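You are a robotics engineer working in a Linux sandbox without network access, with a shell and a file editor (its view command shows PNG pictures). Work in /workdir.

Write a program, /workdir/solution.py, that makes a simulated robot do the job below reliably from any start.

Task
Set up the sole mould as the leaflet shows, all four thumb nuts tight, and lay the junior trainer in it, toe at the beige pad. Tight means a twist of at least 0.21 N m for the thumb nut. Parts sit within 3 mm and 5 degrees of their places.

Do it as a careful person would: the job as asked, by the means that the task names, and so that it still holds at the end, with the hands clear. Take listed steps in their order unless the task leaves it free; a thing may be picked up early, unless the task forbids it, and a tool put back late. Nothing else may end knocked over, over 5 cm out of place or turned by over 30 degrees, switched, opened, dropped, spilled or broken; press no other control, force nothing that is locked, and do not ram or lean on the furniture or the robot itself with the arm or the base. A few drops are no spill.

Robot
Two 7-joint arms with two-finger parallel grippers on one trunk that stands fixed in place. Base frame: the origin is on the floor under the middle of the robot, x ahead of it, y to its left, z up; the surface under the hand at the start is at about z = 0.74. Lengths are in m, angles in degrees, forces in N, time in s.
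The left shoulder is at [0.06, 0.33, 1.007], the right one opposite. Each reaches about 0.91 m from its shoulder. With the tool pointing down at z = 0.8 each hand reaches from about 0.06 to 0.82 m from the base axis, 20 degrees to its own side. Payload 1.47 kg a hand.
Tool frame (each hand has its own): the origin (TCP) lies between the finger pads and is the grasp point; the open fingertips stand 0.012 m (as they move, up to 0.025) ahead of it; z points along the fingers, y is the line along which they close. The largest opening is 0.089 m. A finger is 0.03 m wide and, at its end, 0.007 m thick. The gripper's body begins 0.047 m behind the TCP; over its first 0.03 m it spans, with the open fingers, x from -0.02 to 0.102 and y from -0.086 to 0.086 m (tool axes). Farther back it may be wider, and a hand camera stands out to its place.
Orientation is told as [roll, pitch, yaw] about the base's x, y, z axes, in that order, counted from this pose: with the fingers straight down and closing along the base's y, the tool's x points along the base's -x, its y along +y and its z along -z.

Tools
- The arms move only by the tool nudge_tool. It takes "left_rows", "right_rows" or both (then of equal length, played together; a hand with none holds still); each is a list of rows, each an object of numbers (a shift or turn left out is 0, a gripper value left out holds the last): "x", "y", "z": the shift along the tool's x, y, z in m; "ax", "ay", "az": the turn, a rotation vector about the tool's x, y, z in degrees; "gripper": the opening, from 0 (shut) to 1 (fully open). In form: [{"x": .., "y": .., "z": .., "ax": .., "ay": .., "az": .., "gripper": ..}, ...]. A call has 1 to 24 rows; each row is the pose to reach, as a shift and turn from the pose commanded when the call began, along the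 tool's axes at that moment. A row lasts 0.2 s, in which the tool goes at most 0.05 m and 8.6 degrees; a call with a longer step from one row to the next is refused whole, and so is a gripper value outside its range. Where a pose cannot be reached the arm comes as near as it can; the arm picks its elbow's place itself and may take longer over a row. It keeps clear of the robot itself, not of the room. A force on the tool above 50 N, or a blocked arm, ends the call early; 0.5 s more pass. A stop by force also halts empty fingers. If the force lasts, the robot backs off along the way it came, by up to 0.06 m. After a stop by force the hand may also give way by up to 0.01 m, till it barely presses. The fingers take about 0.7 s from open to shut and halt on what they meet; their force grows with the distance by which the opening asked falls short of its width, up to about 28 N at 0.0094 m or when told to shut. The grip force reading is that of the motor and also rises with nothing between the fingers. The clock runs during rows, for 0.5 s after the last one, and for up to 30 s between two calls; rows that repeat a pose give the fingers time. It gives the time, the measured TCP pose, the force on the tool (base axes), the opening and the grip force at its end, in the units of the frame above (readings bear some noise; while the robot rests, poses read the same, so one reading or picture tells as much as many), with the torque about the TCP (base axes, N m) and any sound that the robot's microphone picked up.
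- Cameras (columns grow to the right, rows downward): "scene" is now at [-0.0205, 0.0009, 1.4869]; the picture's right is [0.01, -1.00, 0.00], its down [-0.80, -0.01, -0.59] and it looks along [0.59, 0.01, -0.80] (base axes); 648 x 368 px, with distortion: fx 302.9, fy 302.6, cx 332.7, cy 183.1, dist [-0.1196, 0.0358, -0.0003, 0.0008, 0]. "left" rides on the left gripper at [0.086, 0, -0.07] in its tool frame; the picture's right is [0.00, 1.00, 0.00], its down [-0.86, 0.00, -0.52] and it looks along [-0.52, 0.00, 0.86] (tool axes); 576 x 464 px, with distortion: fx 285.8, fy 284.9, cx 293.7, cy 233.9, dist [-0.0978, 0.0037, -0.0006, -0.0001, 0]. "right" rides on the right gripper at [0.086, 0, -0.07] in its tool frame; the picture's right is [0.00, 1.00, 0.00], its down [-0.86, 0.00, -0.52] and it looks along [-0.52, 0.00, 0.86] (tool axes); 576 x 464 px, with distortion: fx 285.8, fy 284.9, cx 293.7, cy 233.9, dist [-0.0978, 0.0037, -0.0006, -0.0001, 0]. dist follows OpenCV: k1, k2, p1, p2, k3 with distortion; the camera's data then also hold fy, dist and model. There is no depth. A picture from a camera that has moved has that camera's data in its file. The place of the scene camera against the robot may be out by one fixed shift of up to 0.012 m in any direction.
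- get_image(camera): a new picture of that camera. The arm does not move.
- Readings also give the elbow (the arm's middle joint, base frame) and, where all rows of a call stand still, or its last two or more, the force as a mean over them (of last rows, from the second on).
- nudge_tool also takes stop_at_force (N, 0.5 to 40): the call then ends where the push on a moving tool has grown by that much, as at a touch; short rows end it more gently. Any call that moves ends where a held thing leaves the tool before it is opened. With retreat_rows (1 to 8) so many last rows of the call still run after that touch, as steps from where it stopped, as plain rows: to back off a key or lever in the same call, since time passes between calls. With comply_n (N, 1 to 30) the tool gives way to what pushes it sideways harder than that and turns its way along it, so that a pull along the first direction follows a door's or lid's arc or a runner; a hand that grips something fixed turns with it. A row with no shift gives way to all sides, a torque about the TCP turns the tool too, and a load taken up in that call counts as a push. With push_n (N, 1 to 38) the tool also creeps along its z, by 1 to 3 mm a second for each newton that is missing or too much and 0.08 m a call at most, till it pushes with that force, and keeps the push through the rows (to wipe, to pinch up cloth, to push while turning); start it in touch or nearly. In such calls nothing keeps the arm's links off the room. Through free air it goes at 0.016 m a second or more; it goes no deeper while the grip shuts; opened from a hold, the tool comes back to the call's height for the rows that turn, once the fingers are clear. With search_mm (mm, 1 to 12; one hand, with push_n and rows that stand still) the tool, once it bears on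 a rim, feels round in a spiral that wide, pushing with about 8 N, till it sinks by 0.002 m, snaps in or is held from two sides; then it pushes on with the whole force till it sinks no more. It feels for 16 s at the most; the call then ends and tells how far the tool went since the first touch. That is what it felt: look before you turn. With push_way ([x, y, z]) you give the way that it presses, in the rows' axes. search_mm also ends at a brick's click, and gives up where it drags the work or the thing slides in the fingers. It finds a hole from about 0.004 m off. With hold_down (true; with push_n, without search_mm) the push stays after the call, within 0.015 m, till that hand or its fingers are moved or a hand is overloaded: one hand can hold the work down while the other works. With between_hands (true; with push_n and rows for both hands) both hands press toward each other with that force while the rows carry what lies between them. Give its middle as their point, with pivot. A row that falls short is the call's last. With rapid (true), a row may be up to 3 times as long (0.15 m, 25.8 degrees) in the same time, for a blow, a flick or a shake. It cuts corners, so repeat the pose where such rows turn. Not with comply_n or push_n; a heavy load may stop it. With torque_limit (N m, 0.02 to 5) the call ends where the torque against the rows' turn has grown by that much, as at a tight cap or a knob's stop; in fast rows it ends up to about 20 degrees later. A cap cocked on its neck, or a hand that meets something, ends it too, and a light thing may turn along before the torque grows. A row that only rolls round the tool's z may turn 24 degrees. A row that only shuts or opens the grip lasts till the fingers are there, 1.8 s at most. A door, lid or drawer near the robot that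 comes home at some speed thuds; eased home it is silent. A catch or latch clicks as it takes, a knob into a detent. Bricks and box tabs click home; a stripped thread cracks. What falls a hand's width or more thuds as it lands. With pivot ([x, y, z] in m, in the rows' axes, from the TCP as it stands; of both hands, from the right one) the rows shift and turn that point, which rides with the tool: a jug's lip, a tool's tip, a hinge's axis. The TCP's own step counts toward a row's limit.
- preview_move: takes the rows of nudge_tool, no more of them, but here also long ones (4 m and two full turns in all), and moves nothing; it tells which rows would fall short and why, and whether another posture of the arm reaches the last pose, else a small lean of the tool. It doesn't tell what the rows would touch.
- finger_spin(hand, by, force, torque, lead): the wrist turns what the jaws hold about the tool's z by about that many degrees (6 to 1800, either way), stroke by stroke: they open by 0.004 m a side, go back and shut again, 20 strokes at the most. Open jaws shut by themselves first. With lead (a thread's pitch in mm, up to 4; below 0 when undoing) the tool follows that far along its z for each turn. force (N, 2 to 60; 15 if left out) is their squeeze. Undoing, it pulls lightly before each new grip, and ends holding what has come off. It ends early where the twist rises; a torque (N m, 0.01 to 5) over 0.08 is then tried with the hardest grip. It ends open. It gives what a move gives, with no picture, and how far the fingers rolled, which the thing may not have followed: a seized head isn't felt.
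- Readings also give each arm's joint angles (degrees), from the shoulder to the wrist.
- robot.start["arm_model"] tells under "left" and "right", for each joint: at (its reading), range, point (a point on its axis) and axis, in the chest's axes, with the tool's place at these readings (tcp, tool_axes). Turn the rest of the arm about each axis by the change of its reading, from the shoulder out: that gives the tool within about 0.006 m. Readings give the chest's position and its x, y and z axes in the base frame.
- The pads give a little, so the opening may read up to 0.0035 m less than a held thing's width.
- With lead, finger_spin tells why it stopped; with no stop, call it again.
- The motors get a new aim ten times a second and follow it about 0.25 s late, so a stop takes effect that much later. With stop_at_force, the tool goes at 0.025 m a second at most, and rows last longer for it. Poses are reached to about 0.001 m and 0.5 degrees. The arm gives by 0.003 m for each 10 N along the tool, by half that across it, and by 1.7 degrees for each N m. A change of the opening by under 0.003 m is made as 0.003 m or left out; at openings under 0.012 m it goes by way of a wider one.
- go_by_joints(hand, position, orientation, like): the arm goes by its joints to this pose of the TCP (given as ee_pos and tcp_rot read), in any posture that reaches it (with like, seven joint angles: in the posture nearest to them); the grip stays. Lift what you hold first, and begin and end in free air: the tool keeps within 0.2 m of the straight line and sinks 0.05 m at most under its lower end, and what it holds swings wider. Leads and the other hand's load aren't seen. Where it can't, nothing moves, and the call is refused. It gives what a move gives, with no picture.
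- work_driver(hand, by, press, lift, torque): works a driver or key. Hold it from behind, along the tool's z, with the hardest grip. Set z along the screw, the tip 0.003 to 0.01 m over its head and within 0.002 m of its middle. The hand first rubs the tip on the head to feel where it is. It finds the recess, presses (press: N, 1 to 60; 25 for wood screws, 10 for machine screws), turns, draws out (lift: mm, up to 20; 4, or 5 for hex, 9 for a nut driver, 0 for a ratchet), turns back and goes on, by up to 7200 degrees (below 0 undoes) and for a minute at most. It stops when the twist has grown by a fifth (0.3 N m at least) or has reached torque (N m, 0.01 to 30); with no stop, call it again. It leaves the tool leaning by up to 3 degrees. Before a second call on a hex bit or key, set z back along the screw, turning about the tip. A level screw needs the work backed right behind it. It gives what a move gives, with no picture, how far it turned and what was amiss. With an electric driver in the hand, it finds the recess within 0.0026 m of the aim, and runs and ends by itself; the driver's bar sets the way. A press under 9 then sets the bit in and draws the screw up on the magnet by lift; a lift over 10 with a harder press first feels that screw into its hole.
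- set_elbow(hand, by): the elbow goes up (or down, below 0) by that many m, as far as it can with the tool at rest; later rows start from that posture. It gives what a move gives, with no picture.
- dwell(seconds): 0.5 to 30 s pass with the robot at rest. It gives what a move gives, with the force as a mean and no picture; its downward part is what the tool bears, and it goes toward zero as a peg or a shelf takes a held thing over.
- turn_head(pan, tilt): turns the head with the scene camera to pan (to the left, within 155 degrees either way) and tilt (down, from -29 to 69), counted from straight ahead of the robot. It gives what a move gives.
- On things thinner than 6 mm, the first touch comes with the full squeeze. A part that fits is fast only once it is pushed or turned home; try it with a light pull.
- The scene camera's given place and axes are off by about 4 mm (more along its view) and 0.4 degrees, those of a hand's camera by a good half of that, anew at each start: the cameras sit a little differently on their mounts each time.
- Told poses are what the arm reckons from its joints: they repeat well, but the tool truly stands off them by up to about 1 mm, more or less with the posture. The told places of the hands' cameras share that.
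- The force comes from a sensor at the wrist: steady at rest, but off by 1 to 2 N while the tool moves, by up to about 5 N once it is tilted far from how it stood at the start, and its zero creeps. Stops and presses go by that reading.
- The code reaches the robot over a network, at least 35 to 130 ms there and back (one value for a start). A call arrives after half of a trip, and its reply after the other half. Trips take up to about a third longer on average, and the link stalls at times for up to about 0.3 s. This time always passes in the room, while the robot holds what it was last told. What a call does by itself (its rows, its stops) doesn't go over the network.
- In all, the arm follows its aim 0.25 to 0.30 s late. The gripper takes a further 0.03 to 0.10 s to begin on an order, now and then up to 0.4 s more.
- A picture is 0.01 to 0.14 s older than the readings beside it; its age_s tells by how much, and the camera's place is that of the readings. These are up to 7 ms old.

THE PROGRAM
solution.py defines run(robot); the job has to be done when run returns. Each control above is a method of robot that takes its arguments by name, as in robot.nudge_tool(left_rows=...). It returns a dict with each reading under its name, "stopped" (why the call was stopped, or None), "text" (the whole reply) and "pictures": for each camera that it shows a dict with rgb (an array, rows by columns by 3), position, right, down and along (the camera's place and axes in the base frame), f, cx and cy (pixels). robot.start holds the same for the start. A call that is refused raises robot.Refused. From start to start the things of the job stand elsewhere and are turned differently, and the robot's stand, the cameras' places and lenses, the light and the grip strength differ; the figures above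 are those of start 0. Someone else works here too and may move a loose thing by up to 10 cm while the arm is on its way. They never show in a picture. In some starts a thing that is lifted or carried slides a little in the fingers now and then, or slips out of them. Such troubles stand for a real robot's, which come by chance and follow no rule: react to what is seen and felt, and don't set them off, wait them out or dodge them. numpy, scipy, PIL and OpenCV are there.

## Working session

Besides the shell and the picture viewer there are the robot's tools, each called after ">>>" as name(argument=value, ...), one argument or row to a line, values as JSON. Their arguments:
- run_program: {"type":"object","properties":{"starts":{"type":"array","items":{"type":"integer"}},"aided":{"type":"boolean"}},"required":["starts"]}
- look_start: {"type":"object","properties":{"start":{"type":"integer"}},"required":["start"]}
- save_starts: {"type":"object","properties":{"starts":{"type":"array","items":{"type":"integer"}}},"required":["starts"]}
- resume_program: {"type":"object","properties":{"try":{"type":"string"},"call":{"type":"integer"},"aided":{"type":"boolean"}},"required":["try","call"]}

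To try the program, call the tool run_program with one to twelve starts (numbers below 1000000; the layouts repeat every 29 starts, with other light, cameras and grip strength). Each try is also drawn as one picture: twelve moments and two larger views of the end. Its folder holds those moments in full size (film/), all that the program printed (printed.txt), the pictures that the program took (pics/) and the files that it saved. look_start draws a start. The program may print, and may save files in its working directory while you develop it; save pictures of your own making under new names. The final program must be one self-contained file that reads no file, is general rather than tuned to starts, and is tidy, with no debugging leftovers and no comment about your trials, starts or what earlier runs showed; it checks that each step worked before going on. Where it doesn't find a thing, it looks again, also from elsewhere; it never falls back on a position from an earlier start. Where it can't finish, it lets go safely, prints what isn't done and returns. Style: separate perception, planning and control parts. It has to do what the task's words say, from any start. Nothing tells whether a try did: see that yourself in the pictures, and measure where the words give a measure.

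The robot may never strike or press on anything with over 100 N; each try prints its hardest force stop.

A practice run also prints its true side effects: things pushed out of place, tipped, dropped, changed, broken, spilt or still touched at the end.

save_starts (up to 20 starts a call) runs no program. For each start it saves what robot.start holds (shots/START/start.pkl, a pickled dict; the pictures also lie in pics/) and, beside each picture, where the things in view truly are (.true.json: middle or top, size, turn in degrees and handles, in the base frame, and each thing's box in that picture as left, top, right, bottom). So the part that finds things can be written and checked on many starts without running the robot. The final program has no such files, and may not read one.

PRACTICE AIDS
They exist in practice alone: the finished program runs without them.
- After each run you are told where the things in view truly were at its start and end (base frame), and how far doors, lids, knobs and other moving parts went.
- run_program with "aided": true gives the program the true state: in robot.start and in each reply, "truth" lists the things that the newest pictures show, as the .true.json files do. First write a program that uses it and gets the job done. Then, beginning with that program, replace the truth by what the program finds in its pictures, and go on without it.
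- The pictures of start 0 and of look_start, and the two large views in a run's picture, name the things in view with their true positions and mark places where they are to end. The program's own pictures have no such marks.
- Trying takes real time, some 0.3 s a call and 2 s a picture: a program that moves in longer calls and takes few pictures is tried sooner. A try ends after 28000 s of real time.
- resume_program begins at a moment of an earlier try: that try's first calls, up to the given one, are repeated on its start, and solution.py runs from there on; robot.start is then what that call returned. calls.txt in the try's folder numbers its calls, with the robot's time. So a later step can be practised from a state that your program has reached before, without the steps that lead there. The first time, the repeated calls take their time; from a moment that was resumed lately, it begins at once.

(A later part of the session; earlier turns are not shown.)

```bash
cd /workdir/dev; cat parts/e_planner.py
```

```text
def table_poses(hand, close):
    """Views of this hand's half of the table that differ from those of the survey."""
    side = side_of(hand)
    if close:
        return [pose for x in (0.45, 0.75) for y in (0.12, 0.42)
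                for pose in search_poses(hand, np.array([x, y * side, TABLE_Z]))[:2]]
    return [within_reach(hand, camera_above(0.62, side * y, 0.38, 70 * side)) for y in (0.62, 0.42, 0.22, 0.04)]


LEANS = (0, 8, -8, 16, -16, 24, -24, 32, -32, 40, -40, 48, -48, 55, -55)
SKEWS = (0, 12, -12, 24, -24, 36, -36)
HOVER = 0.007           # above the guides, where a thing is lined up
LIFT = 0.04             # straight up from where it lay
LEAST_ROOM = 1.4


@dataclass(eq=False)
class Grip:
    pose: np.ndarray                # of the tool, in the thing's frame
    width: float
    lean: float = 0.0
    cost: float = 0.0
    approach: np.ndarray = None     # the tool's pose before the closing fingers turn the thing square
    skew: float = 0.0


def site_grips(shape, site, side, lean):
    """The grip at this site and, for far things, the same one from somewhat aside."""
    outline = along_outline(shape.bulk[-1][0], 0, 0.5)[:, :3]
    pad = np.array([(x, 0, z) for x in range(-15, 16) for z in range(-39, 1)]) * MM
    frame = flat_pose(site.x * MM, site.y * MM, site.low * MM, site.heading + side)
    rotation = turn((0, lean, 0)) @ HAND_DOWN
    along, _, height = rotation @ pad.T
    depth = shape.top - site.low * MM
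    touching = along[height - height.min() <= depth]
    x, y, _ = apply(inverse(frame), outline).T
    between = y[(np.abs(x) <= np.ptp(touching) / 2) & (np.abs(y) <= site.span * MM / 2)]
    tip = np.array([-(touching.min() + touching.max()) / 2, (between.min() + between.max()) / 2, -height.min()])
    tool = make_pose(tip - rotation[:, 2] * fingertip(np.ptp(between)), rotation)
    cost = site.handicap + (lean / 30) ** 2 * (1 + 0.01 / depth)
    return [Grip(frame @ tool, np.ptp(between), lean, cost + 7 * np.sqrt(abs(skew)),
                 frame @ flat_pose(0, 0, 0, skew) @ tool, skew)
            for skew in (SKEWS if abs(lean) >= 40 and shape.symmetry else [0])]


@cache
def grips(shape):
    """All ways to hold a shape: at each site, either way round, leaning about the line of closing."""
    return [grip for site, side, lean in itertools.product(shape.sites, (-90, 90), LEANS)
            if not 0 < abs(lean) < site.least_lean for grip in site_grips(shape, site, side, lean)]


def strain(hand, poses, rise):
    """How awkward tool poses are, with the way straight up from them; infinite if out of reach."""
    stretch, bend, roll = posture(hand, poses)
    stretch = np.maximum(stretch, posture(hand, make_pose(UP * rise) @ poses)[0])
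    cost = 0.8 * (roll / 160) ** 4 + 25 * np.maximum(stretch - 0.625, 0) + 0.3 * np.maximum(15 - bend, 0)
    return np.where((stretch < REACH) & (bend > 3) & (np.abs(roll) < 160), cost, np.inf)


def room_for(points, obstacles):
    """The least room (mm) between the points and the table or any obstacle."""
    least = min(FAR, 3 * (points[:, 2].min() - TABLE_Z) / MM)
    low, high = points.min(0), points.max(0)
    for thing in obstacles:
        reach = thing.shape.extent + FAR * MM
        top = thing.place[2] + thing.shape.top + 0.07 + reach * np.linalg.norm(thing.pose[2, :2])
        if low[2] < top and (low[:2] - reach < thing.place[:2]).all() and (thing.place[:2] < high[:2] + reach).all():
            least = min(least, thing.room(points[points[:, 2] < top]).min())
    return least


def crowding(room):
    return 0.5 * max(4.5 - room, 0) if room >= LEAST_ROOM else np.inf


def take_room(scene, thing, tool, grip):
    """The cost of reaching down to a thing among its neighbours, and the best opening for it."""
    tool = raised(tool, thing.shape.give * MM + max(TABLE_Z - thing.place[2], 0))
    shut = room_for(apply(tool, gripper_points(grip.width)), scene.obstacles(without=thing))
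    choices = []
    for extra, handicap in ((9, 0.0), (4, 0.3), (1, 0.6)):
        opening = min(grip.width + (thing.shape.slack + extra + 0.6 * abs(grip.skew)) * MM, FULL_OPENING)
        room = min(shut, room_for(apply(tool, gripper_points(opening)), scene.obstacles()))
        choices.append((crowding(room) + handicap, opening))
        if room >= min(shut, 4.5):
            break
    return min(choices)


def put_room(scene, thing, tool, width):
    """The cost of letting go with the tool at this pose; a thin thing may be let go a little higher."""
    tool = raised(tool, 1.5 * thing.shape.give * MM)
    return crowding(min(room_for(apply(tool, gripper_points(opening)), scene.obstacles(without=thing))
                        for opening in (width, width + thing.shape.slack * MM)))


def cheapest(costs, extra_cost):
    """The index with the least sum of its cost and its extra cost, which is worked out sparingly."""
    best = np.inf, None
    for index in np.argsort(costs):
        if costs[index] >= best[0]:
            break
        best = min(best, (costs[index] + extra_cost(index), index), key=lambda pair: pair[0])
    return best


@dataclass(eq=False)
class Plan:
    """How one hand takes a thing to a seat."""
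    hand: str
    thing: Sighting
    grip: Grip
    pick: np.ndarray        # the tool's pose as it takes the thing
    opening: float
    seat: Seat
    goal: np.ndarray        # the thing's pose in the seat
    cost: float


def seat_poses(scene, hand, seats):
    return [(seat, goal) for seat in seats for goal in seat.shape.alike(scene.moulds[hand] @ seat.pose)]


def plan_put(scene, hand, thing, grip, seats, roll):
    """The best seat for a thing held in this grip, as (cost, seat, the thing's pose there), or None."""
    goals = seat_poses(scene, hand, seats)
    puts = np.array([goal for _, goal in goals]) @ grip.pose
    costs = strain(hand, puts, seats[0].entry + HOVER) + np.abs(posture(hand, puts)[2] - roll) / 400
    cost, best = cheapest(costs, lambda k: put_room(scene, thing, puts[k], grip.width))
    return None if best is None else (cost, *goals[best])


def plan_grip(scene, hand, thing, grip, seats, roll):
    """The best plan with this one grip, or None."""
    picks = np.array(thing.shape.alike(thing.pose)) @ grip.approach
    costs = strain(hand, picks, LIFT) + np.abs(posture(hand, picks)[2] - roll) / 400
    cost, best = cheapest(costs, lambda k: take_room(scene, thing, picks[k], grip)[0])
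    put = best is not None and plan_put(scene, hand, thing, grip, seats, posture(hand, picks[best])[2])
    if not put:
        return None
    opening = take_room(scene, thing, picks[best], grip)[1]
    return Plan(hand, thing, grip, picks[best], opening, put[1], put[2], grip.cost + cost + put[0])


def plan_direct(scene, things, seats, rolls, barred=()):
    """The best way to take one of the things to one of the seats; rolls holds the hands on offer."""
    shape = seats[0].shape
    tools = np.array([grip.pose for grip in grips(shape)])[:, None]
    approaches = np.array([grip.approach for grip in grips(shape)])[:, None]
    choices, bounds, plans = [], [], {}
    for hand in rolls:
        goals = np.array([goal for _, goal in seat_poses(scene, hand, seats)])
        put = strain(hand, goals @ tools, seats[0].entry + HOVER).min(1)
        for thing in things:
            pick = strain(hand, np.array(shape.alike(thing.pose)) @ approaches, LIFT).min(1)
            for grip, cost in zip(grips(shape), pick + put):
                if (hand, thing, grip) not in barred and not (grip.skew and seats[0].entry):
                    choices.append((hand, thing, grip, seats, rolls[hand]))
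                    bounds.append(grip.cost + cost)

    def surplus(index):
        plans[index] = plan_grip(scene, *choices[index])
        return plans[index].cost - bounds[index] if plans[index] else np.inf

    return plans.get(cheapest(bounds, surplus)[1])


def free_spots(scene, thing, near):
    """Places on the table with room for the thing however it is turned, the best first."""
    cell = scene.grid[0, 1, 0] - scene.grid[0, 0, 0]
    free = scene.table.copy()
    for other in scene.obstacles(without=thing):
        free &= other.room(scene.grid) > 2
    free = cv2.copyMakeBorder(free.astype(np.uint8), 1, 1, 1, 1, cv2.BORDER_CONSTANT)
    spare = cv2.distanceTransform(free, cv2.DIST_L2, 5)[1:-1, 1:-1] * cell - thing.shape.extent
    cost = np.linalg.norm(scene.grid[..., :2] - near[:2], axis=2) + 5 * np.maximum(0.03 - spare, 0)
    cost[spare < 0] = np.inf
    while np.isfinite(cost).any():
        spot = scene.grid[np.unravel_index(cost.argmin(), cost.shape)]
        yield spot
        cost[np.linalg.norm(scene.grid - spot, axis=2) < 0.06] = np.inf


def table_seat(scene, shape, spot, yaw):
    return Seat(shape, inverse(scene.moulds[HANDS[0]]) @ flat_pose(*spot, yaw))


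def table_yaws(shape):
    return np.arange(0, 360 / (shape.symmetry or 360), 30)


def plan_relay(scene, thing, seats, rolls, barred):
    """A plan that lays the thing on the table so that it can be taken to a seat from there."""
    shape, lies, plans = thing.shape, thing.pose, []
    for spot in itertools.islice(free_spots(scene, thing, scene.fixtures[0].place - (0.06, 0, 0)), 8):
        for yaw in table_yaws(shape):
            first = plan_direct(scene, [thing], [table_seat(scene, shape, spot, yaw)], rolls, barred)
            thing.pose = flat_pose(*spot, yaw)
            onward = first and plan_direct(scene, [thing], seats, rolls, barred)
            thing.pose = lies
            if onward:
                first.cost = 0.6 * first.cost + onward.cost + 3
                plans.append(first)
        if any(plan.cost < 15 + 0.6 * plan.grip.cost for plan in plans):
            break
    return min(plans, key=lambda plan: plan.cost, default=None)


def plan_transfer(scene, seats, rolls, barred):
    """The next move toward filling the seats: straight there, or by way of the table if that is better."""
    things = [thing for thing in scene.loose if thing.shape is seats[0].shape]
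    plans = [plan_direct(scene, things, seats, rolls, barred)]
    if not plans[0] or plans[0].cost > 9:
        plans += [plan_relay(scene, thing, seats, rolls, barred) for thing in things]
    return min(filter(None, plans), key=lambda plan: plan.cost, default=None)


def plan_set_down(scene, plan, held, roll):
    """Where to lay a thing down again, as its pose and the tool's: where it lay, or on a free place near that."""
    shape, lay = plan.thing.shape, plan.pick @ inverse(plan.grip.approach)
    places = ([table_seat(scene, shape, spot, yaw) for yaw in table_yaws(shape)]
              for spot in itertools.islice(free_spots(scene, plan.thing, lay[:3, 3]), 12))
    first = [[table_seat(scene, shape, lay[:3, 3], yaw_of(lay))]] if lay[2, 3] < TABLE_Z + 0.002 else []
    for seats, grip in ((seats, grip) for seats in itertools.chain(first, places) for grip in (held, plan.grip)):
        if put := plan_put(scene, plan.hand, plan.thing, grip, seats, roll):
            return put[2], put[2] @ grip.pose
    return lay, plan.pick


def lifted_clear(pose, points, obstacles, room=24):
    """The tool's pose, raised until the points on the tool have this much room."""
    while room_for(apply(pose, points), obstacles) < room:
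        pose = raised(pose, 0.004)
    return pose


def route(hand, start, goal, roll, points, obstacles):
    """Rows from start to goal that rise as far as the points on the tool need to pass over everything."""
    for z in np.arange(min(start[2, 3], goal[2, 3]), TABLE_Z + 0.36, 0.012):
        over = [within_reach(hand, raised(pose, max(z - pose[2, 3], 0))) for pose in (start, goal)]
        if all(room_for(apply(row, points), obstacles) > 36 for row in over + sweep(hand, over, roll)):
            break
    return sweep(hand, [start, over[0], over[0], over[1], over[1], goal], roll)


def descent(height, entry):
    """Heights on the way down into a seat: close together where the thing may touch."""
    heights = []
    while height > 0.0005:
        near = min(abs(height - entry), height) < 0.005
        height = max(height - (0.002 if near else 0.004), 0.0)
        heights.append(height)
    return heights


@dataclass
class Strokes:
    """How a hand turns a nut: its grip, the heading at which a stroke begins, and the stroke's length."""
    hand: str
    grip: Grip
    heading: float
    length: float


def plan_strokes(scene, seat):
    """The strokes that run the nut in this seat down soonest, and the most upright ones for tightening it."""
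    headings, plans = np.arange(360, -360, -15), []
    for hand, grip in itertools.product(HANDS, grips(NUT)[:len(LEANS)]):
        tools = np.array([scene.moulds[hand] @ seat.pose @ flat_pose(0, 0, 0, yaw) @ grip.pose for yaw in headings])
        free = np.isfinite(strain(hand, tools, 0.02)) & (np.abs(posture(hand, tools)[2]) < 145)
        if abs(grip.lean) > 40 or free.sum() < 10:
            continue
        for k in np.nonzero(free[:24])[0]:
            low = raised(tools[k], (NUT_DOWN - THREAD_START) * MM)
            free[k::24] = np.isfinite(put_room(scene, scene.fitted[seat], low, grip.width + 0.004))
        for first in range(24):
            length = min(30 * ((np.argmin(np.r_[free[first:], False]) - 1) // 2), 270)
            if length >= 60:
                plans.append(Strokes(hand, grip, headings[first], length))
    plans.sort(key=lambda strokes: strokes.grip.cost + 240 / strokes.length)
    return plans and (plans[0], min(plans, key=lambda strokes: abs(strokes.grip.lean)))
```

```bash
cd /workdir/dev; cat parts/f_control.py
```

```text
# ======================================================================================
# Control
# ======================================================================================

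ROW_NAMES = ("x", "y", "z", "ax", "ay", "az")
MOST_ROWS = 24
TOUCH = 4.5             # N, ends a guarded move
FULL_TORQUE = 0.32      # N m, leaves a margin over what counts as tight
PROOF_TORQUES = (0.28, 0.26, 0.24, 0.22, 0.22, 0.21, 0.21, 0.21)     # for fingers that slip before that


class Mishap(Exception):
    """A step went wrong in a way that a new look and another try may put right."""


class Arm:
    """One arm with its gripper and camera."""

    def __init__(self, robot, hand):
        self.robot, self.hand, self.readings = robot, hand, robot.start
        self.aim = self.pose          # the pose last commanded
        self.mount = np.eye(4)        # the camera's true pose against its told one
        self.table_colour = None

    def reading(self, name):
        return np.asarray(self.readings[f"{self.hand}_{name}"], float)

    @property
    def pose(self):
        rotation = Rotation.from_euler("xyz", self.reading("tcp_rot"), degrees=True).as_matrix()
        return make_pose(self.reading("ee_pos"), rotation @ HAND_DOWN)

    @property
    def opening(self):
        return float(self.reading("gripper_width"))

    @property
    def gripping(self):
        """Whether there is anything between fingers that were told to shut."""
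        return self.opening > 0.004

    @property
    def roll(self):
        """The wrist's roll, counted on the same side of its seam as the last joint."""
        joint = -side_of(self.hand) * self.reading("joint angles")[6]
        return joint + wrap(posture(self.hand, self.aim)[2] - joint)

    def twist(self, point):
        """The torque on the tool about the upright line through the point."""
        return (self.reading("ft_torque") + np.cross(self.pose[:3, 3] - point, self.reading("force")))[2]

    def look(self):
        picture = self.robot.get_image(camera=self.hand)["pictures"][self.hand]
        return View(picture, self.opening, self.mount, self.table_colour)

    def look_from(self, pose):
        self.move(pose)
        return self.look()

    def _rows(self, poses, opening):
        steps = [inverse(self.aim) @ pose for pose in poses]
        rows = [dict(zip(ROW_NAMES, np.r_[step[:3, 3], turn_vector(step)].tolist())) for step in steps]
        if opening is not None:
            for row, width in zip(rows, np.broadcast_to(opening, len(rows))):
                row["gripper"] = float(np.clip(width / FULL_OPENING, 0, 1))
        return {f"{self.hand}_rows": rows}

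    def follow(self, poses, opening=None, **options):
        """Plays the poses as rows and tells whether the tool got to the last."""
        for first in range(0, len(poses), MOST_ROWS):
            batch = poses[first:first + MOST_ROWS]
            self.readings = self.robot.nudge_tool(**self._rows(batch, opening), **options)
            if self.readings["stopped"]:
                self.aim = self.pose
                return False
            distance, angle = gap(self.pose, batch[-1])
            self.aim = blend(batch[-1], self.pose, 0.3 / max(1, distance / 0.002))
            if distance > 0.008 or angle > 4:
                return False
        return True

    def move(self, *goals, opening=None):
        return self.follow(sweep(self.hand, [self.aim, *goals], self.roll), opening)

    def slide(self, goal, step, opening=None, **options):
        """A straight move in rows no longer than the step."""
        return self.follow(line(self.aim, goal, step), opening, **options)

    def feel(self, goal, step, force=TOUCH):
        """A straight move that ends at a touch."""
        return self.slide(goal, step, stop_at_force=force)

    def grip(self, opening):
        self.follow([self.aim], opening)

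    def travel(self, goal, points, obstacles, opening=None):
        """Takes the points on the tool over the obstacles to the goal."""
        if not self.follow(route(self.hand, self.aim, goal, self.roll, points, obstacles), opening):
            raise Mishap(f"the {self.hand} arm did not get through ({self.readings['stopped']})")

    def lift_elbow(self):
        """In free air, brings an elbow that has swung far aside back over the arm."""
        joints = self.reading("joint angles")
        if abs(joints[2]) > 55:
            offset = self.pose[:3, 3] - SHOULDERS[self.hand]
            inward = -side_of(self.hand) * np.degrees(np.arctan2(offset[1], offset[0]))
            with suppress(self.robot.Refused):
                self.readings = self.robot.go_by_joints(
                    hand=self.hand, position=self.reading("ee_pos").tolist(),
                    orientation=self.reading("tcp_rot").tolist(), like=[inward, 0, 0, 90, 0, 80, 0])
                self.aim = self.pose


class Load:
    """A thing in an arm's grip."""

    def __init__(self, arm, plan):
        self.arm, self.plan, self.thing, self.shape = arm, plan, plan.thing, plan.thing.shape
        self.width = arm.opening if plan.grip.skew else plan.grip.width
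        miss = inverse(arm.pose) @ plan.pick      # closing fingers take up all of it but that along the pads
        miss = make_pose(miss[:3, 3] * (1, 0, 1), turn(turn_vector(miss) * (0, 1, 0)))
        self.hold = self.taken = miss @ inverse(plan.grip.pose)       # the thing's pose in the tool frame

    @property
    def pose(self):
        return self.arm.pose @ self.hold

    @property
    def held(self):
        tolerance = 0.004 + (0.3 if self.shape.soft else 0.15) * self.width
        return self.arm.gripping and abs(self.arm.opening - self.width) < tolerance

    @property
    def grip(self):
        return Grip(inverse(self.hold), self.width)

    @property
    def points(self):
        return np.vstack([gripper_points(self.width), apply(self.hold, self.shape.underside)])

    def tool_for(self, pose):
        return pose @ inverse(self.hold)

    def measure(self):
        """Sees how the thing sits between the fingers, and tells whether it has slid."""
        tool, squash = self.arm.pose, max(99 - 100 * self.arm.opening / self.width, 0)
        self.thing.pose, view = self.pose, self.arm.look()
        if not self.held:
            raise Mishap(f"the {self.shape.name} has slipped")
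        if self.shape.swings:
            if not -3 < find_swing(self.shape, self.pose, tool, view, squash) < 25:
                raise Mishap(f"the {self.shape.name} hangs askew")
            return False
        seen, slid = find_held(self.shape, tool @ self.taken, tool, view, squash)
        if seen.support < 0.4:
            raise Mishap(f"the {self.shape.name} is not in the fingers as it was taken")
        self.hold, self.thing.pose = inverse(tool) @ seen.pose, seen.pose
        if slid:
            self.taken = self.hold
        return slid

    def carry(self, tool, obstacles):
        """Takes the tool to a place above this pose from which it can go straight down."""
        points = self.points
        self.arm.travel(lifted_clear(tool, points, obstacles), points, obstacles)

    def lower(self, goal, entry):
        """Lowers the thing along its guides, giving way to them, and tells how high above the goal it ends."""
        arm, idle, stalls = self.arm, self.arm.reading("force"), 0
        while True:
            before = self.pose[2, 3] - goal[2, 3]
            arm.follow([raised(arm.aim, z - before) for z in descent(before, entry)], stop_at_force=TOUCH)
            height, push = self.pose[2, 3] - goal[2, 3], (arm.reading("force") - idle) * (1, 1, 0)
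            stalls += before - height < 0.003
            if stalls == 3 or not self.held or not max(1.8, self.shape.give) * MM < height < entry:
                return height
            arm.slide(shifted(arm.aim, unit(push) * 0.0007 * min(np.linalg.norm(push), 1) + UP * 0.001), 0.002)

    def insert(self, goal, entry):
        """Puts the thing over its guides and down; where it lands on them, it tries a little aside."""
        across = self.tool_for(goal)[:3, 1]
        along = np.cross(across, UP)
        for x, y in ((0, 0), (1, 0), (-1, 0), (0, 1), (0, -1), (2, 0), (-2, 0), (0, 0)):
            aside = 0.0011 * (x * along + y * across)
            self.arm.slide(self.tool_for(shifted(goal, aside + UP * (entry + HOVER))), 0.01)
            height = self.lower(goal, entry)
            self.measure()
            if max(height, stray(self.shape, self.pose, goal) - 0.002) < max(entry - 0.005, 0.003):
                return
            if height > entry + 0.004:
                break
            self.arm.slide(raised(self.arm.aim, entry + HOVER - height), 0.01)
        raise Mishap(f"the {self.shape.name} does not go in")

    def let_go(self):
        """Opens the fingers a little and draws them straight up."""
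        self.thing.pose = self.pose
        self.arm.grip(max(self.width, self.arm.opening) + self.shape.slack * MM)
        self.arm.slide(within_reach(self.arm.hand, raised(self.arm.aim, 0.045)), 0.015)


class Spinner:
    """Turns a nut down its stud with the fingers."""

    def __init__(self, arm, stud, strokes, turned):
        self.arm, self.strokes, self.opening = arm, strokes, strokes.grip.width + 0.008
        self.stud = stud @ flat_pose(0, 0, 0, strokes.heading)
        self.angle = 0.0        # of the hand, from the start of a stroke
        self.turned = turned    # of the nut, in all

    def nut_pose(self, further=0.0):
        sunk = min((self.turned + further) / 360 * THREAD_PITCH, (THREAD_START - NUT_DOWN) * MM)
        return raised(self.stud, -sunk)

    def tool_at(self, angle, further=0.0):
        return self.nut_pose(further) @ flat_pose(0, 0, 0, -angle) @ self.strokes.grip.pose

    def _swing(self, by, gripping, pace, **options):
        """Turns the hand about the stud at so many degrees a row and tells whether it got all the way."""
        pace = min(pace, 7.5) if self.strokes.grip.lean else pace
        steps = np.linspace(0, by, int(abs(by) / pace) + 2)[1:]
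        done = self.arm.follow([self.tool_at(self.angle + step, step * gripping) for step in steps],
                               rapid=bool(pace > 8), **options)
        reached = -yaw_of(inverse(self.stud) @ self.arm.aim @ inverse(self.strokes.grip.pose))
        made = by / 2 + wrap(reached - self.angle - by / 2)
        self.angle += made
        self.turned += made * gripping
        return done

    def _new_grip(self, back, squeeze):
        """Opens, goes back by this angle and closes again; gives the torque that the closing has put on."""
        self.arm.grip(self.opening)
        self._swing(-back, gripping=False, pace=20)
        idle = self.arm.twist(self.stud[:3, 3])
        self.arm.grip(squeeze)
        return self.arm.twist(self.stud[:3, 3]) - idle

    def _meets(self, torque):
        """A slow stroke with the hardest grip, which tells whether the nut stood against this torque.

        Fingers that slip open while they still turn: at rest on a corner they would twist the nut back.
        """
        limit = max(torque - self._new_grip(self.angle, 0), 0.1)
        self._swing(61, gripping=True, pace=3, opening=[0] * 16 + [self.opening] * 5, torque_limit=float(limit))
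        return "torque" in (self.arm.readings["stopped"] or "") and self.arm.gripping

    def engage(self):
        return self.arm.feel(self.tool_at(0.0), 0.004)

    def run_down(self):
        """Turns with a light grip, going back by whole flats, until the nut bears on the plate."""
        while self.turned < 3600:
            self._new_grip(30 * ((self.angle + 5) // 30), self.strokes.grip.width - 0.006)
            free = self._swing(self.strokes.length - self.angle, gripping=True, pace=20, torque_limit=0.1)
            if not free and self.turned > 1500:
                return True
        return False

    def draw_tight(self):
        """Turns on until two fresh grips have met the full torque, or else until the nut is proved tight."""
        met = 0
        for _ in range(4):
            met += self._meets(FULL_TORQUE)
            if met == 2:
                return True
        proved = any(self._meets(torque) for torque in PROOF_TORQUES)
        return self._meets(FULL_TORQUE) or proved

    def leave(self):
        self.arm.grip(self.opening)
        self.arm.slide(within_reach(self.arm.hand, raised(self.arm.aim, 0.04)), 0.015)
```

```bash
cd /workdir/dev; cat parts/g_job.py; cat parts/d_kin.py
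```

```text
# ======================================================================================
# The job
# ======================================================================================


class Stuck(Exception):
    """The job cannot go on."""


class Job:
    def __init__(self, robot):
        self.arms = {hand: Arm(robot, hand) for hand in HANDS}
        self.scene = None
        self.load = None
        self.tight = set()

    def do(self):
        self.survey()
        for shape in STOCK:
            self.search(shape)
        for step in MOULD_STEPS + [NUT_SEATS]:
            self.fill(step)
        for seat in NUT_SEATS:
            self.tighten(seat)
        self.fill(TRAINER_SEATS)

    # ---- getting about

    def go(self, arm, pose, opening=None):
        """Takes an empty hand to the pose, or as far above it as is clear."""
        obstacles = self.scene.obstacles() if self.scene else []
        points = np.vstack([gripper_points(arm.opening), gripper_points(opening or arm.opening)])
        arm.travel(within_reach(arm.hand, lifted_clear(pose, points, obstacles)), points, obstacles, opening)

    def park(self, arm):
        if gap(arm.pose, parking_pose(arm.hand))[0] > 0.02:
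            self.go(arm, parking_pose(arm.hand))
            arm.lift_elbow()

    def use(self, hand):
        """The arm of this hand, with the other one out of its way."""
        for arm in self.arms.values():
            if arm.hand != hand or abs(arm.reading("joint angles")[2]) > 70:
                self.park(arm)
        return self.arms[hand]

    # ---- looking

    def survey(self):
        """Looks the table over with both hands, and sets each camera right against the mould."""
        views, moulds = [], {}
        for hand in HANDS:
            arm = self.use(hand)
            wide = [arm.look_from(pose) for pose in survey_poses(hand)]
            arm.table_colour = np.median([view.table_colour for view in wide], axis=0)
            rough = (moulds.get(HANDS[0]) or self.seek_mould(arm, wide)).pose
            close = [arm.look_from(pose) for pose in calibration_poses(hand, apply(rough, UP * MOULD.top))]
            useful = [view for view in wide + close if judge(MOULD, rough, [view]).shown > 0.55]
            arm.mount, moulds[hand] = calibrate(useful, rough)
            if moulds[hand].support < FAIR_SUPPORT:
                raise Stuck("the mould could not be measured")
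            for view in wide:
                view.pose = view.told @ arm.mount
            views += wide
        self.scene = Scene(views, moulds)

    @staticmethod
    def seek_mould(arm, views):
        elsewhere = (arm.look_from(camera_above(x, y, 0.38, 90 * side_of(arm.hand)))
                     for x, y in ((0.6, 0.02), (0.55, -0.12), (0.5, 0.25)))
        for view in itertools.chain(views[::-1], elsewhere):
            if mould := find_mould(view):
                return mould
        raise Stuck("the mould was not found")

    def look_round(self, hand, poses):
        """Pictures from those of the poses that the hand gets to."""
        for pose in poses:
            arm = self.use(hand)
            with suppress(Mishap):
                self.go(arm, pose, FULL_OPENING)
            yield arm.look()

    def search(self, shape, last_seen=None, seats=()):
        """Looks for missing things of this shape: where one was last seen, then all over the table."""
        hands = sorted(HANDS, key=lambda hand: last_seen is not None and last_seen[1] * side_of(hand) < 0)
        tours = [] if last_seen is None else [(hands[0], search_poses(hands[0], last_seen))]
        tours += [(hand, table_poses(hand, close)) for close in (False, True) for hand in hands]
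        for hand, poses in tours:
            for view in self.look_round(hand, itertools.takewhile(lambda _: self.scene.missing(shape), poses)):
                self.scene.check_seats(view, hand, seats)
                self.scene.take_in([view])

    # ---- moving the parts

    def fill(self, step):
        """Brings things of one kind into all the seats of this step."""
        shape, barred, last_seen = step[0].shape, set(), None
        for _ in range(2 * len(step) + 8):
            self.search(shape, last_seen, step)
            empty = [seat for seat in step if seat not in self.scene.fitted]
            if not empty:
                return
            rolls = {hand: arm.roll for hand, arm in self.arms.items()}
            plan = plan_transfer(self.scene, empty, rolls, barred) or plan_transfer(self.scene, empty, rolls, ())
            if not plan:
                raise Stuck(f"no {shape.name} was found that a hand can take")
            try:
                self.transfer(plan, empty if plan.seat in empty else [plan.seat], barred)
            except Mishap:
                self.empty_hand()
            last_seen = plan.thing.place * (1, 1, 0) + UP * TABLE_Z
        raise Stuck(f"a {shape.name} could not be put in")

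    def transfer(self, plan, seats, barred):
        """One try at taking a thing to a seat; a grip that does not come off is barred."""
        arm, way = self.use(plan.hand), (plan.hand, plan.thing, plan.grip)
        plan = self.close_in(arm, plan, seats)
        barred.add(way)
        if not plan:
            raise Mishap("there is no room for that grip")
        self.take(arm, plan)
        seat, goal = self.bring(seats)
        self.load.insert(goal, seat.entry)
        barred.discard(way)
        if self.release(goal) and seat.entry:
            self.scene.fit(plan.thing, seat, goal)

    def close_in(self, arm, plan, seats):
        """Brings the open fingers just above the thing, looking on the way; gives the plan as it then is."""
        thing = plan.thing
        for back in (0.06, 0.0):
            above = lifted_clear(plan.pick, gripper_points(plan.opening), self.scene.obstacles())
            self.go(arm, above @ make_pose((0, 0, -back)), plan.opening)
            believed = thing.pose
            self.scene.check_up(arm.look(), thing, self.scene.moulds[arm.hand][2, 3])
            if thing not in self.scene.loose or gap(thing.pose, believed)[0] > 0.008:
                raise Mishap(f"the {thing.shape.name} has been moved")
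            plan = plan_grip(self.scene, arm.hand, thing, plan.grip, seats, arm.roll)
            if not plan:
                break
        return plan

    def take(self, arm, plan):
        above = raised(plan.pick, arm.aim[2, 3] - plan.pick[2, 3])
        arm.move(above, opening=plan.opening)
        if arm.feel(plan.pick, 0.004) or arm.pose[2, 3] - plan.pick[2, 3] < 0.002:
            arm.grip(0)
        load = Load(arm, plan)
        if not load.held or arm.opening > plan.opening - 0.003:
            arm.grip(plan.opening)
            arm.slide(above, 0.01)
            raise Mishap(f"the fingers did not close on the {plan.thing.shape.name}")
        self.load = load
        if not arm.slide(raised(arm.aim, LIFT), 0.012) or not load.held:
            raise Mishap(f"the {load.shape.name} did not come up")
        if load.shape.swings:
            load.measure()

    def bring(self, seats):
        """Carries the load over the best of the seats, as it is held."""
        load, arm = self.load, self.load.arm
        for _ in range(3):
            put = plan_put(self.scene, arm.hand, load.thing, load.grip, seats, arm.roll)
            if not put:
                break
            _, seat, goal = put
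            load.carry(load.tool_for(raised(goal, seat.entry + HOVER)), self.scene.obstacles(without=load.thing))
            if not load.measure():
                return seat, goal
        raise Mishap(f"the {load.shape.name} cannot be put in as it is held")

    def release(self, pose):
        """Lets the load go and tells whether it rests in this pose; if not, finds out where it is."""
        load, self.load = self.load, None
        load.let_go()
        thing, views = load.thing, [load.arm.look()]
        seen = find_resting(thing.shape, pose, views)
        if not seen:
            views += self.look_round(load.arm.hand, search_poses(load.arm.hand, thing.place))
            seen = find_about(thing.shape, thing.pose, views)
        thing.pose = seen.pose
        if seen.support < FAIR_SUPPORT:
            self.scene.loose.remove(thing)
        return seen.support >= FAIR_SUPPORT and stray(thing.shape, seen.pose, pose) < 0.0045

    def empty_hand(self):
        """Lays what the hand still holds on the table, or else notes that it has gone."""
        load = self.load
        if not load:
            return
        arm, pose = load.arm, load.pose
        arm.grip(0)
        if arm.gripping:
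            pose, tool = plan_set_down(self.scene, load.plan, load.grip, arm.roll)
            with suppress(Mishap):
                load.carry(tool, self.scene.obstacles(without=load.thing))
            if arm.gripping:
                arm.feel(raised(arm.aim, tool[2, 3] - arm.aim[2, 3]), 0.004)
        self.release(pose)

    # ---- the nuts

    def reach_nut(self, seat, strokes, turned):
        """Brings the open fingers down round the nut in this seat."""
        arm = self.use(strokes.hand)
        spinner = Spinner(arm, self.scene.moulds[arm.hand] @ seat.pose, strokes, turned)
        self.go(arm, spinner.tool_at(0), spinner.opening)
        if not spinner.engage():
            spinner.leave()
            raise Stuck("the fingers do not get round a thumb nut")
        return spinner

    def tighten(self, seat):
        """Runs the nut down its stud stroke by stroke and draws it tight."""
        plans = plan_strokes(self.scene, seat)
        if not plans:
            raise Stuck("no hand can turn one of the thumb nuts")
        quick, firm = plans
        spinner = self.reach_nut(seat, quick, 0.0)
        down = spinner.run_down()
        self.scene.fitted[seat].pose = spinner.nut_pose()
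        if down and firm is not quick:
            spinner.leave()
            spinner = self.reach_nut(seat, firm, spinner.turned)
        if down and spinner.draw_tight():
            self.tight.add(seat)
        spinner.leave()
        if seat not in self.tight:
            raise Stuck("a thumb nut could not be tightened")

    def withdraw(self):
        self.empty_hand()
        for arm in self.arms.values():
            with suppress(Mishap):
                self.park(arm)

    def left_to_do(self):
        fitted = self.scene.fitted if self.scene else {}
        undone = [f"{seat.shape.name} not in place" for step in MOULD_STEPS + [NUT_SEATS, TRAINER_SEATS]
                  for seat in step if seat not in fitted]
        return undone + ["thumb nut not tight" for seat in NUT_SEATS if seat not in self.tight]


def run(robot):
    job = Job(robot)
    try:
        job.do()
    except (Stuck, Mishap, robot.Refused) as trouble:
        print(f"Stopped: {trouble}.")
    job.withdraw()
    undone = job.left_to_do()
    print("Not done: " + ", ".join(dict.fromkeys(undone)) + "." if undone else "The mould is set up and the trainer lies in it.")
# ======================================================================================
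# Planning
# ======================================================================================

SHOULDERS = {"left": np.array([0.06, 0.33, 1.007]), "right": np.array([0.06, -0.33, 1.007])}
UPPER_ARM, FOREARM = 0.2977, 0.3512
WRIST_BACK, WRIST_ASIDE = 0.247, 0.076      # the wrist's middle, from the TCP
REACH = 0.641                               # of the wrist's middle, from the shoulder


def lean_of(pose):
    """The level rotation vector that takes a tool pointing straight down to this direction."""
    axis = np.cross(-UP, pose[:3, 2])
    return unit(axis) * np.degrees(np.arctan2(np.linalg.norm(axis), -pose[2, 2]))


def wrist_of(hand, position, along):
    """The wrist's middle from the shoulder, and the direction across the tool away from the shoulder."""
    flange = position - WRIST_BACK * along - SHOULDERS[hand]
    outward = unit(flange - (flange * along).sum(-1, keepdims=True) * along)
    return flange - WRIST_ASIDE * outward, outward


def posture(hand, poses):
    """For tool poses: the arm's stretch (m), the wrist's bend and its roll (0 with the camera outward)."""
    across, along, position = poses[..., :3, 0], poses[..., :3, 2], poses[..., :3, 3]
    wrist, outward = wrist_of(hand, position, along)
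    stretch = np.linalg.norm(wrist, axis=-1)
    corner = np.arccos(np.clip((FOREARM ** 2 + stretch ** 2 - UPPER_ARM ** 2) / (2 * FOREARM * stretch), -1, 1))
    bend = np.degrees(np.arctan2((wrist * outward).sum(-1), (wrist * along).sum(-1)) - corner) - 12.7
    roll = np.degrees(np.arctan2((np.cross(outward, across) * along).sum(-1), (outward * across).sum(-1)))
    return stretch, bend, roll


def tool_pose(hand, position, lean=np.zeros(3), roll=0.0):
    along = turn(lean) @ -UP
    across = turn(along * roll) @ wrist_of(hand, np.asarray(position), along)[1]
    return make_pose(position, np.column_stack([across, np.cross(along, across), along]))


def within_reach(hand, pose):
    """The pose, drawn level toward the shoulder as far as the arm needs."""
    wrist = wrist_of(hand, pose[:3, 3], pose[:3, 2])[0]
    excess = np.linalg.norm(wrist[:2]) - np.sqrt((REACH + 0.003) ** 2 - wrist[2] ** 2)
    return shifted(pose, -unit(wrist * (1, 1, 0)) * max(excess, 0))


def sweep(hand, stops, roll, step=0.042, angle=7.5):
    """Rows through the stops, along which the wrist goes on from this roll without crossing its seam."""
    marks = []
    for before, stop in zip(stops[:1] + stops, stops):
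        plain = posture(hand, stop)[2]
        roll = roll + wrap(plain - roll) if gap(before, stop)[1] < 15 else plain
        marks.append(np.r_[stop[:3, 3], lean_of(stop), roll])
    rows = []
    for start, end in itertools.pairwise(marks):
        def poses(count):
            return [tool_pose(hand, mark[:3], mark[3:6], mark[6]) for mark in np.linspace(start, end, count + 1)]

        pace = max((np.array(gap(*pair)) / (step, angle)).max() for pair in itertools.pairwise(poses(6)))
        rows += [within_reach(hand, pose) for pose in poses(int(6 * pace) + 1)[1:]]
    return rows


def camera_above(x, y, height, heading):
    """A tool pose in which the free part of the picture looks straight down on (x, y)."""
    rotation = turn(UP * heading) @ turn((0, -15, 0)) @ np.diag([1.0, -1.0, -1.0])
    return make_pose(np.array([x, y, TABLE_Z + height]) - rotation @ CAMERA_PLACE, rotation)


def camera_toward(hand, point, distance, roll, lean):
    """A tool pose with the point amid the free part of the picture; a lean lifts the camera's side."""
    rotation = tool_pose(hand, point, roll=roll)[:3, :3] @ turn((0, lean, 0))
    sight = CAMERA_PLACE + distance * turn((0, -15, 0)) @ UP
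    return make_pose(point - rotation @ sight, rotation)


def side_of(hand):
    return 1 if hand == "left" else -1


def parking_pose(hand):
    return tool_pose(hand, (0.51, 0.56 * side_of(hand), 1.03))


def survey_poses(hand):
    """Views of this hand's half of the table, from its end to the middle."""
    side = side_of(hand)
    return [camera_above(0.6, side * y + 0.03, 0.38, 90 * side) for y in (0.52, 0.32, 0.12)]


def calibration_poses(hand, point):
    """Views of a point at very different rolls, leans and distances."""
    ways = ((0.24, 135, 0), (0.26, 70, 28), (0.21, 0, 0), (0.26, -70, 28), (0.24, -135, 0))
    return [camera_toward(hand, point, distance, roll * side_of(hand), lean) for distance, roll, lean in ways]


def search_poses(hand, point):
    """Views of a point from several sides."""
    ways = ((0.27, 0, 15), (0.25, 70, 5), (0.25, -70, 5))
    return [within_reach(hand, camera_toward(hand, point, *way)) for way in ways]
```

```bash
cd /workdir/dev; cat log.py; cat skip.py; cat lg.sh; cat t31.py; cat rv.py
```

```text
# ---- DEV LOGGING (not part of the final program)
import time as _t, pickle as _pk, traceback as _tb, os as _os, base64 as _b64, zlib as _z
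np.set_printoptions(precision=2,suppress=True,linewidth=220)
_F=open('log.txt','w'); _S={'n':0,'t':0,'truth':{}, 'job':None}
def L(*a): print('[%d %.0fs]'%(_S['n'],_S['t']),*a,file=_F,flush=True)
def _pp(P): return '%s yaw %.1f tilt %.1f'%(P[:3,3]*1000,yaw_of(P),tilt_of(P))
def _dd(A,B): return '%s %s'%((B[:3,3]-A[:3,3])*1000,turn_vector(B[:3,:3]@A[:3,:3].T))
class _R:
    def __init__(s,r): s.r=r; s.start=r.start; s.Refused=r.Refused
    def __getattr__(s,name):
        def f(**k):
            try: out=getattr(s.r,name)(**k)
            except s.Refused as e:
                _S['n']+=1; L('REFUSED',name,str(e)[:300]); raise
            _S['n']+=1; _S['t']=out.get('time',_S['t'])
            if name=='get_image':
                _S['last']=out.get('truth')
                for t in out.get('truth') or []:
                    if 'centre' in t: _S['truth'].setdefault(t['name'],[]).append((_S['n'],t['centre'],t.get('yaw'),t.get('tilt')))
            elif name!='preview_move':
                h='left' if 'left_rows' in k or k.get('hand')=='left' else 'right'
                rows=k.get(h+'_rows',[]); snd={a:b for a,b in out.items() if 'sound' in a or 'heard' in a or 'microphone' in a}
                _S['n']>1100 and _mi(Exception(),'long'); L('   .',name[:5],h[0],len(rows),{a:b for a,b in k.items() if 'rows' not in a and a!='hand'} or '',np.array(out[h+'_ee_pos'])*1000,'F',out[h+'_force'],'T',out[h+'_ft_torque'],'w',out[h+'_gripper_width'],out[h+'_finger_force'],'j',np.round(out[h+'_joint angles']).astype(int),('STOP '+out['stopped'][:150]) if out['stopped'] else '',('SOUND %s'%snd) if snd else '')
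            return out
        return f
_NM={'sole pad':'brown sole pad'}
def _true(sh,P):
    c=apply(P,UP*sh.top/2); T=[t for t in _S.get('last') or [] if t['name']==_NM.get(sh.name,sh.name) and 'centre' in t]
    if not T: return ''
    t=min(T,key=lambda t:np.linalg.norm(c-t['centre'])); p=360/max(1,sh.symmetry)
    return 'vs truth %s %.1f tilt %s'%((c-t['centre'])*1000,(yaw_of(P)-t['yaw']+p/2)%p-p/2,t.get('tilt'))
def _wrap(owner,name,post=None,pre=None):
    f=owner[name] if isinstance(owner,dict) else getattr(owner,name)
    def g(*a,**k):
        t=_t.process_time(); c=pre(*a,**k) if pre else None
        r=f(*a,**k)
        if post: post(r,c,_t.process_time()-t,*a,**k)
        return r
    if isinstance(owner,dict): owner[name]=g
    else: setattr(owner,name,g)
_G=globals(); _REC=[]
def _rec(kind,shape,view,**k): _REC.append(dict(kind=kind,n=_S['n'],shape=shape.name,pose=view.pose,told=view.told,colour=view.table_colour,opening=_S['opening'],truth=_S.get('last'),**k))
_wrap(Arm,'look',lambda r,c,dt,arm:_S.update(opening=arm.opening))
_wrap(_G,'find_held',lambda r,c,dt,sh,e,tool,v,q:(_rec('held',sh,v,expected=e,tool=tool,got=r[0].pose),L('  held',sh.name,'SLID' if r[1] else '','sup %.2f shown %.2f'%(r[0].support,r[0].shown),np.array(r[0].warp),'d(tool)',_dd(inverse(tool)@e,inverse(tool)@r[0].pose),_true(sh,r[0].pose),'%.1fs'%dt)))
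_wrap(_G,'find_swing',lambda r,c,dt,sh,e,tool,v,q:(_rec('held',sh,v,expected=e,tool=tool,got=e),L('  swing',r,'squash %.0f'%q,_true(sh,e))))
def _rest(r,c,dt,sh,e,v):
    if _S.get('seats'): return
    _rec('near',sh,v[0],expected=e,got=r.pose if r else e); L('  rest',sh.name,*(('sup %.2f shown %.2f'%(r.support,r.shown),'d',_dd(e,r.pose)) if r else ('NONE',)),'goal',_true(sh,e))
_wrap(_G,'find_resting',_rest)
_wrap(Scene,'check_seats',lambda *a:_S.update(seats=0),lambda *a:_S.update(seats=1))
_wrap(_G,'find_about',lambda r,c,dt,sh,e,v:(_rec('about',sh,v[-1],expected=e,got=r.pose),L('  ABOUT',sh.name,'sup %.2f shown %.2f'%(r.support,r.shown),'d',_dd(e,r.pose),_true(sh,r.pose),'%.1fs'%dt)))
_wrap(Scene,'check_up',lambda r,c,dt,s,v,t,f:(_rec('check',t.shape,v,expected=c[0],got=t.pose),L('  check',t.shape.name,'d',_dd(c[0],t.pose),'sup %.2f'%judge(t.shape,t.pose,[v]).support,_true(t.shape,t.pose),'LOST %s'%[x.shape.name for x in c[1] if x not in s.loose] if any(x not in s.loose for x in c[1]) else '','%.1fs'%dt)),lambda s,v,t,f:(t.pose,list(s.loose)))
_wrap(Scene,'take_in',lambda r,c,dt,s,*a,**k:L('  take_in',[(x.shape.name,_pp(x.pose),round(x.support,2)) for x in s.loose if x not in c] if c else len(s.loose),'missing',{sh.name:s.missing(sh) for sh in STOCK if s.missing(sh)},'%.1fs'%dt),lambda s,*a,**k:list(s.loose))
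_wrap(_G,'calibrate',lambda r,c,dt,v,m:L('calib',len(v),r[0][:3,3]*1000,turn_vector(r[0]),_pp(r[1].pose),'%.2f'%r[1].support,'%.1fs'%dt))
def _state(job):
    sc=job.scene; seats_=[s for st in MOULD_STEPS+[NUT_SEATS,TRAINER_SEATS] for s in st]
    odd=lambda t:(t.shape.name,t.shape.colour,t.shape.height,t.shape.outline,t.shape.bulk,t.pose)
    return dict(moulds=sc.moulds,mould=sc.fixtures[0].pose,fix=[odd(t) for t in sc.fixtures[1:]],rails=[odd(t) for t in sc.rails],table=sc.table,
      loose=[(t.shape.name,t.pose) for t in sc.loose],fitted=[(seats_.index(s),t.pose) for s,t in sc.fitted.items()],tight=[seats_.index(s) for s in job.tight],
      arms={h:(a.mount,a.table_colour) for h,a in job.arms.items()})
def _scene(d):
    sc=Scene.__new__(Scene); seats_=[s for st in MOULD_STEPS+[NUT_SEATS,TRAINER_SEATS] for s in st]; m={s.name:s for s in STOCK}
    odd=lambda n,c,h,o,b,p:Sighting(Shape(n,c,h,o,bulk=b),p)
    sc.moulds=d['moulds']; sc.fixtures=[Sighting(MOULD,d['mould'])]+[odd(*x) for x in d['fix']]; sc.rails=[odd(*x) for x in d['rails']]
    sc.table=d['table']; sc.grid=level_grid((0.3,-0.7),(1.0,0.7),0.004,TABLE_Z)
    sc.loose=[Sighting(m[n],p) for n,p in d['loose']]; sc.fitted={seats_[k]:Sighting(seats_[k].shape,p) for k,p in d['fitted']}
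    return sc,{seats_[k] for k in d['tight']}
_ST={}; _MV=[]
_wrap(Arm,'_rows',lambda r,c,dt,a,poses,o:_MV.append(dict(n=_S['n']+1,hand=a.hand,aim=a.aim,before=a.pose,last=poses[-1],rows=len(poses),stopped=a.readings['stopped'])))
def _snap(*a,**k):
    _ST[_S['n']]=_state(_S['job']); _pk.dump(_ST,open('states.pkl','wb')); _pk.dump(_REC,open('rec.pkl','wb')); _pk.dump(_MV,open('moves.pkl','wb'))
def _plan(p,c,dt,sc,seats_,*a,**kw):
    if not p: return L('PLAN none',seats_[0].shape.name)
    L('PLAN',p.thing.shape.name,p.hand,'at %s lean %d skew %d cost %.1f open +%.0f'%((p.grip.pose[:2,3]*1000).round(),p.grip.lean,p.grip.skew,p.cost,(p.opening-p.grip.width)*1000),_pp(p.thing.pose),'->',_pp(p.goal),'' if p.seat in seats_ else 'RELAY','%.1fs'%dt)
_wrap(_G,'plan_transfer',_plan,_snap)
_wrap(_G,'plan_strokes',lambda r,c,dt,*a:L('STROKES',[(x.hand,x.grip.lean,int(x.heading),int(x.length)) for x in r],'%.1fs'%dt),_snap)
_wrap(Load,'lower',lambda r,c,dt,s,g,e:L('  lower from',c,'to %.1f of %.1f'%(r*1000,e*1000),_dd(g,s.pose)),lambda s,g,e:_dd(g,s.pose))
_wrap(Spinner,'_meets',lambda r,c,dt,s,t:L('  meets',t,r,s.arm.readings['stopped'] and s.arm.readings['stopped'][:20]))
_wrap(Spinner,'leave',lambda r,c,dt,s:L('  nut turned %.0f'%s.turned))
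class _Abort(BaseException): pass
_MOST=10
def _mi(s,*a):
    Exception.__init__(s,*a); L('MISHAP',*a); _S.setdefault('mis',[]).append((_S['n'],a[0][:60]))
    if len(_S['mis'])>_MOST or _S['n']>1000: raise _Abort()
Mishap.__init__=_mi
_wrap(Job,'__init__',lambda r,c,dt,s,*a:_S.update(job=s))
_run=run
def run(robot):
    t=_t.time(); L('cpus',_os.cpu_count())
    try: _run(_R(robot))
    except BaseException: L(_tb.format_exc()); print(_tb.format_exc()[-400:])
    if _S['job'].scene: _snap()
    _pk.dump(_S['truth'],open('truth.pkl','wb'))
    L('END'); print('t=%.0f calls %d cpu %.0f'%(_S['t'],_S['n'],_t.process_time()),[(n,m[4:40]) for n,m in _S.get('mis',[])[:8]])
# dev: skip a step that fails so that later ones are seen
_fill=Job.fill
def _fill2(self,step):
    try: _fill(self,step)
    except Stuck as e: L('STUCK',e); print('STUCK',e)
Job.fill=_fill2
#!/bin/bash
# lg.sh RUN FROM TO [all]
f=/workdir/runs/$1/log.txt
awk -F'[][ ]' -v a=$2 -v b=$3 '$2>=a && $2<=b' $f | { if [ -z "$4" ]; then grep -v '    \. '; else cat; fi; } | sed -E 's/ +/ /g; s/\[ /[/g; s/ \]/]/g; s/ [0-9]+s\]/]/; s/ 0\.[0-9]s$//; s/np.float64//g; s/stop_at_force/saf/; s/the force on the tool changed by as much as was asked.*/force/; s/\. nudge/./' | cut -c1-${W:-190}
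from rv import *
run=sys.argv[1]; ims=[]
for n in sys.argv[2:]:
    im=pic(run,int(n))['rgb'][130:430,130:450,::-1].copy(); im=cv2.resize(im,None,fx=1.25,fy=1.25,interpolation=cv2.INTER_CUBIC); cv2.putText(im,n,(4,16),0,0.55,(255,255,0),1); ims.append(im)
cv2.imwrite('/workdir/tmp/a.png',mont(ims,int(os.environ.get('C',4))))
from t_det import *; from mont import mont; import glob, os
np.set_printoptions(precision=2,suppress=True,linewidth=200)
SH={s.name:s for s in list(STOCK)+[MOULD]}
def rdir(run): return glob.glob(f'/workdir/runs/{run}*')[0] if not os.path.isdir(f'/workdir/runs/{run}') else f'/workdir/runs/{run}'
def pic(run,n):
    ns=[int(l.split()[0]) for l in open(rdir(run)+'/calls.txt') if 'get_image' in l]
    fs=sorted((f for f in glob.glob(f'{rdir(run)}/pics/*.png') if '/000_' not in f),key=lambda f:int(os.path.basename(f).split('_')[0]))
    f=fs[ns.index(n)-len(ns)]; d=json.load(open(f[:-3]+'json')); d['rgb']=cv2.imread(f)[...,::-1]; return d
def recs(run): return pickle.load(open(f'{rdir(run)}/rec.pkl','rb'))
def view(run,r):
    v=View(pic(run,r['n']),r['opening'],table_colour=r['colour']); v.told=r['told']; v.pose=r['pose']; return v
def crop(v,S,size=330,extra=(),pad=1.5):
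    uv=v.project(apply(S[0].pose,S[0].shape.edges[:,:3])); uv=uv[uv[:,0]>-90]; lo,hi=np.maximum(uv.min(0),0),np.minimum(uv.max(0),(576,464))
    c=(lo+hi)/2; h=max((hi-lo).max()/2*pad,30); h=min(h,260); sc=size/2/h
    A=np.array([[sc,0,size/2-c[0]*sc],[0,sc,size/2-c[1]*sc]])
    im=cv2.warpAffine(np.clip(v.image,0,255).astype(np.uint8)[...,::-1],A,(size,size),flags=cv2.INTER_CUBIC)
    for s,col in zip(S,[(0,0,255),(0,255,0),(255,0,255)]):
        e=s.shape.edges_from(apply(inverse(s.pose),v.pose[:3,3]),True); P=apply(s.pose,e[:,:3])
        for u,w in v.project(P)[v.shows(P)]@A[:,:2].T+A[:,2]: cv2.circle(im,(int(u*16),int(w*16)),14,col,-1,16,4)
    return im
def show(run,ns,size=400,cols=4):
    R={r['n']:r for r in recs(run)}; ims=[]
    for n in ns:
        r=R[n]; v=view(run,r); im=crop(v,[Sighting(SH[r['shape']],r['got']),Sighting(SH[r['shape']],r['expected'])],size)
        cv2.putText(im,'%d %s'%(n,r['kind']),(4,16),0,0.55,(255,255,0),1); ims.append(im)
    cv2.imwrite('/workdir/tmp/a.png',mont(ims,cols))
if __name__=='__main__': show(sys.argv[1],[int(x) for x in sys.argv[2:]],size=int(os.environ.get('SZ',400)),cols=int(os.environ.get('C',4)))
```

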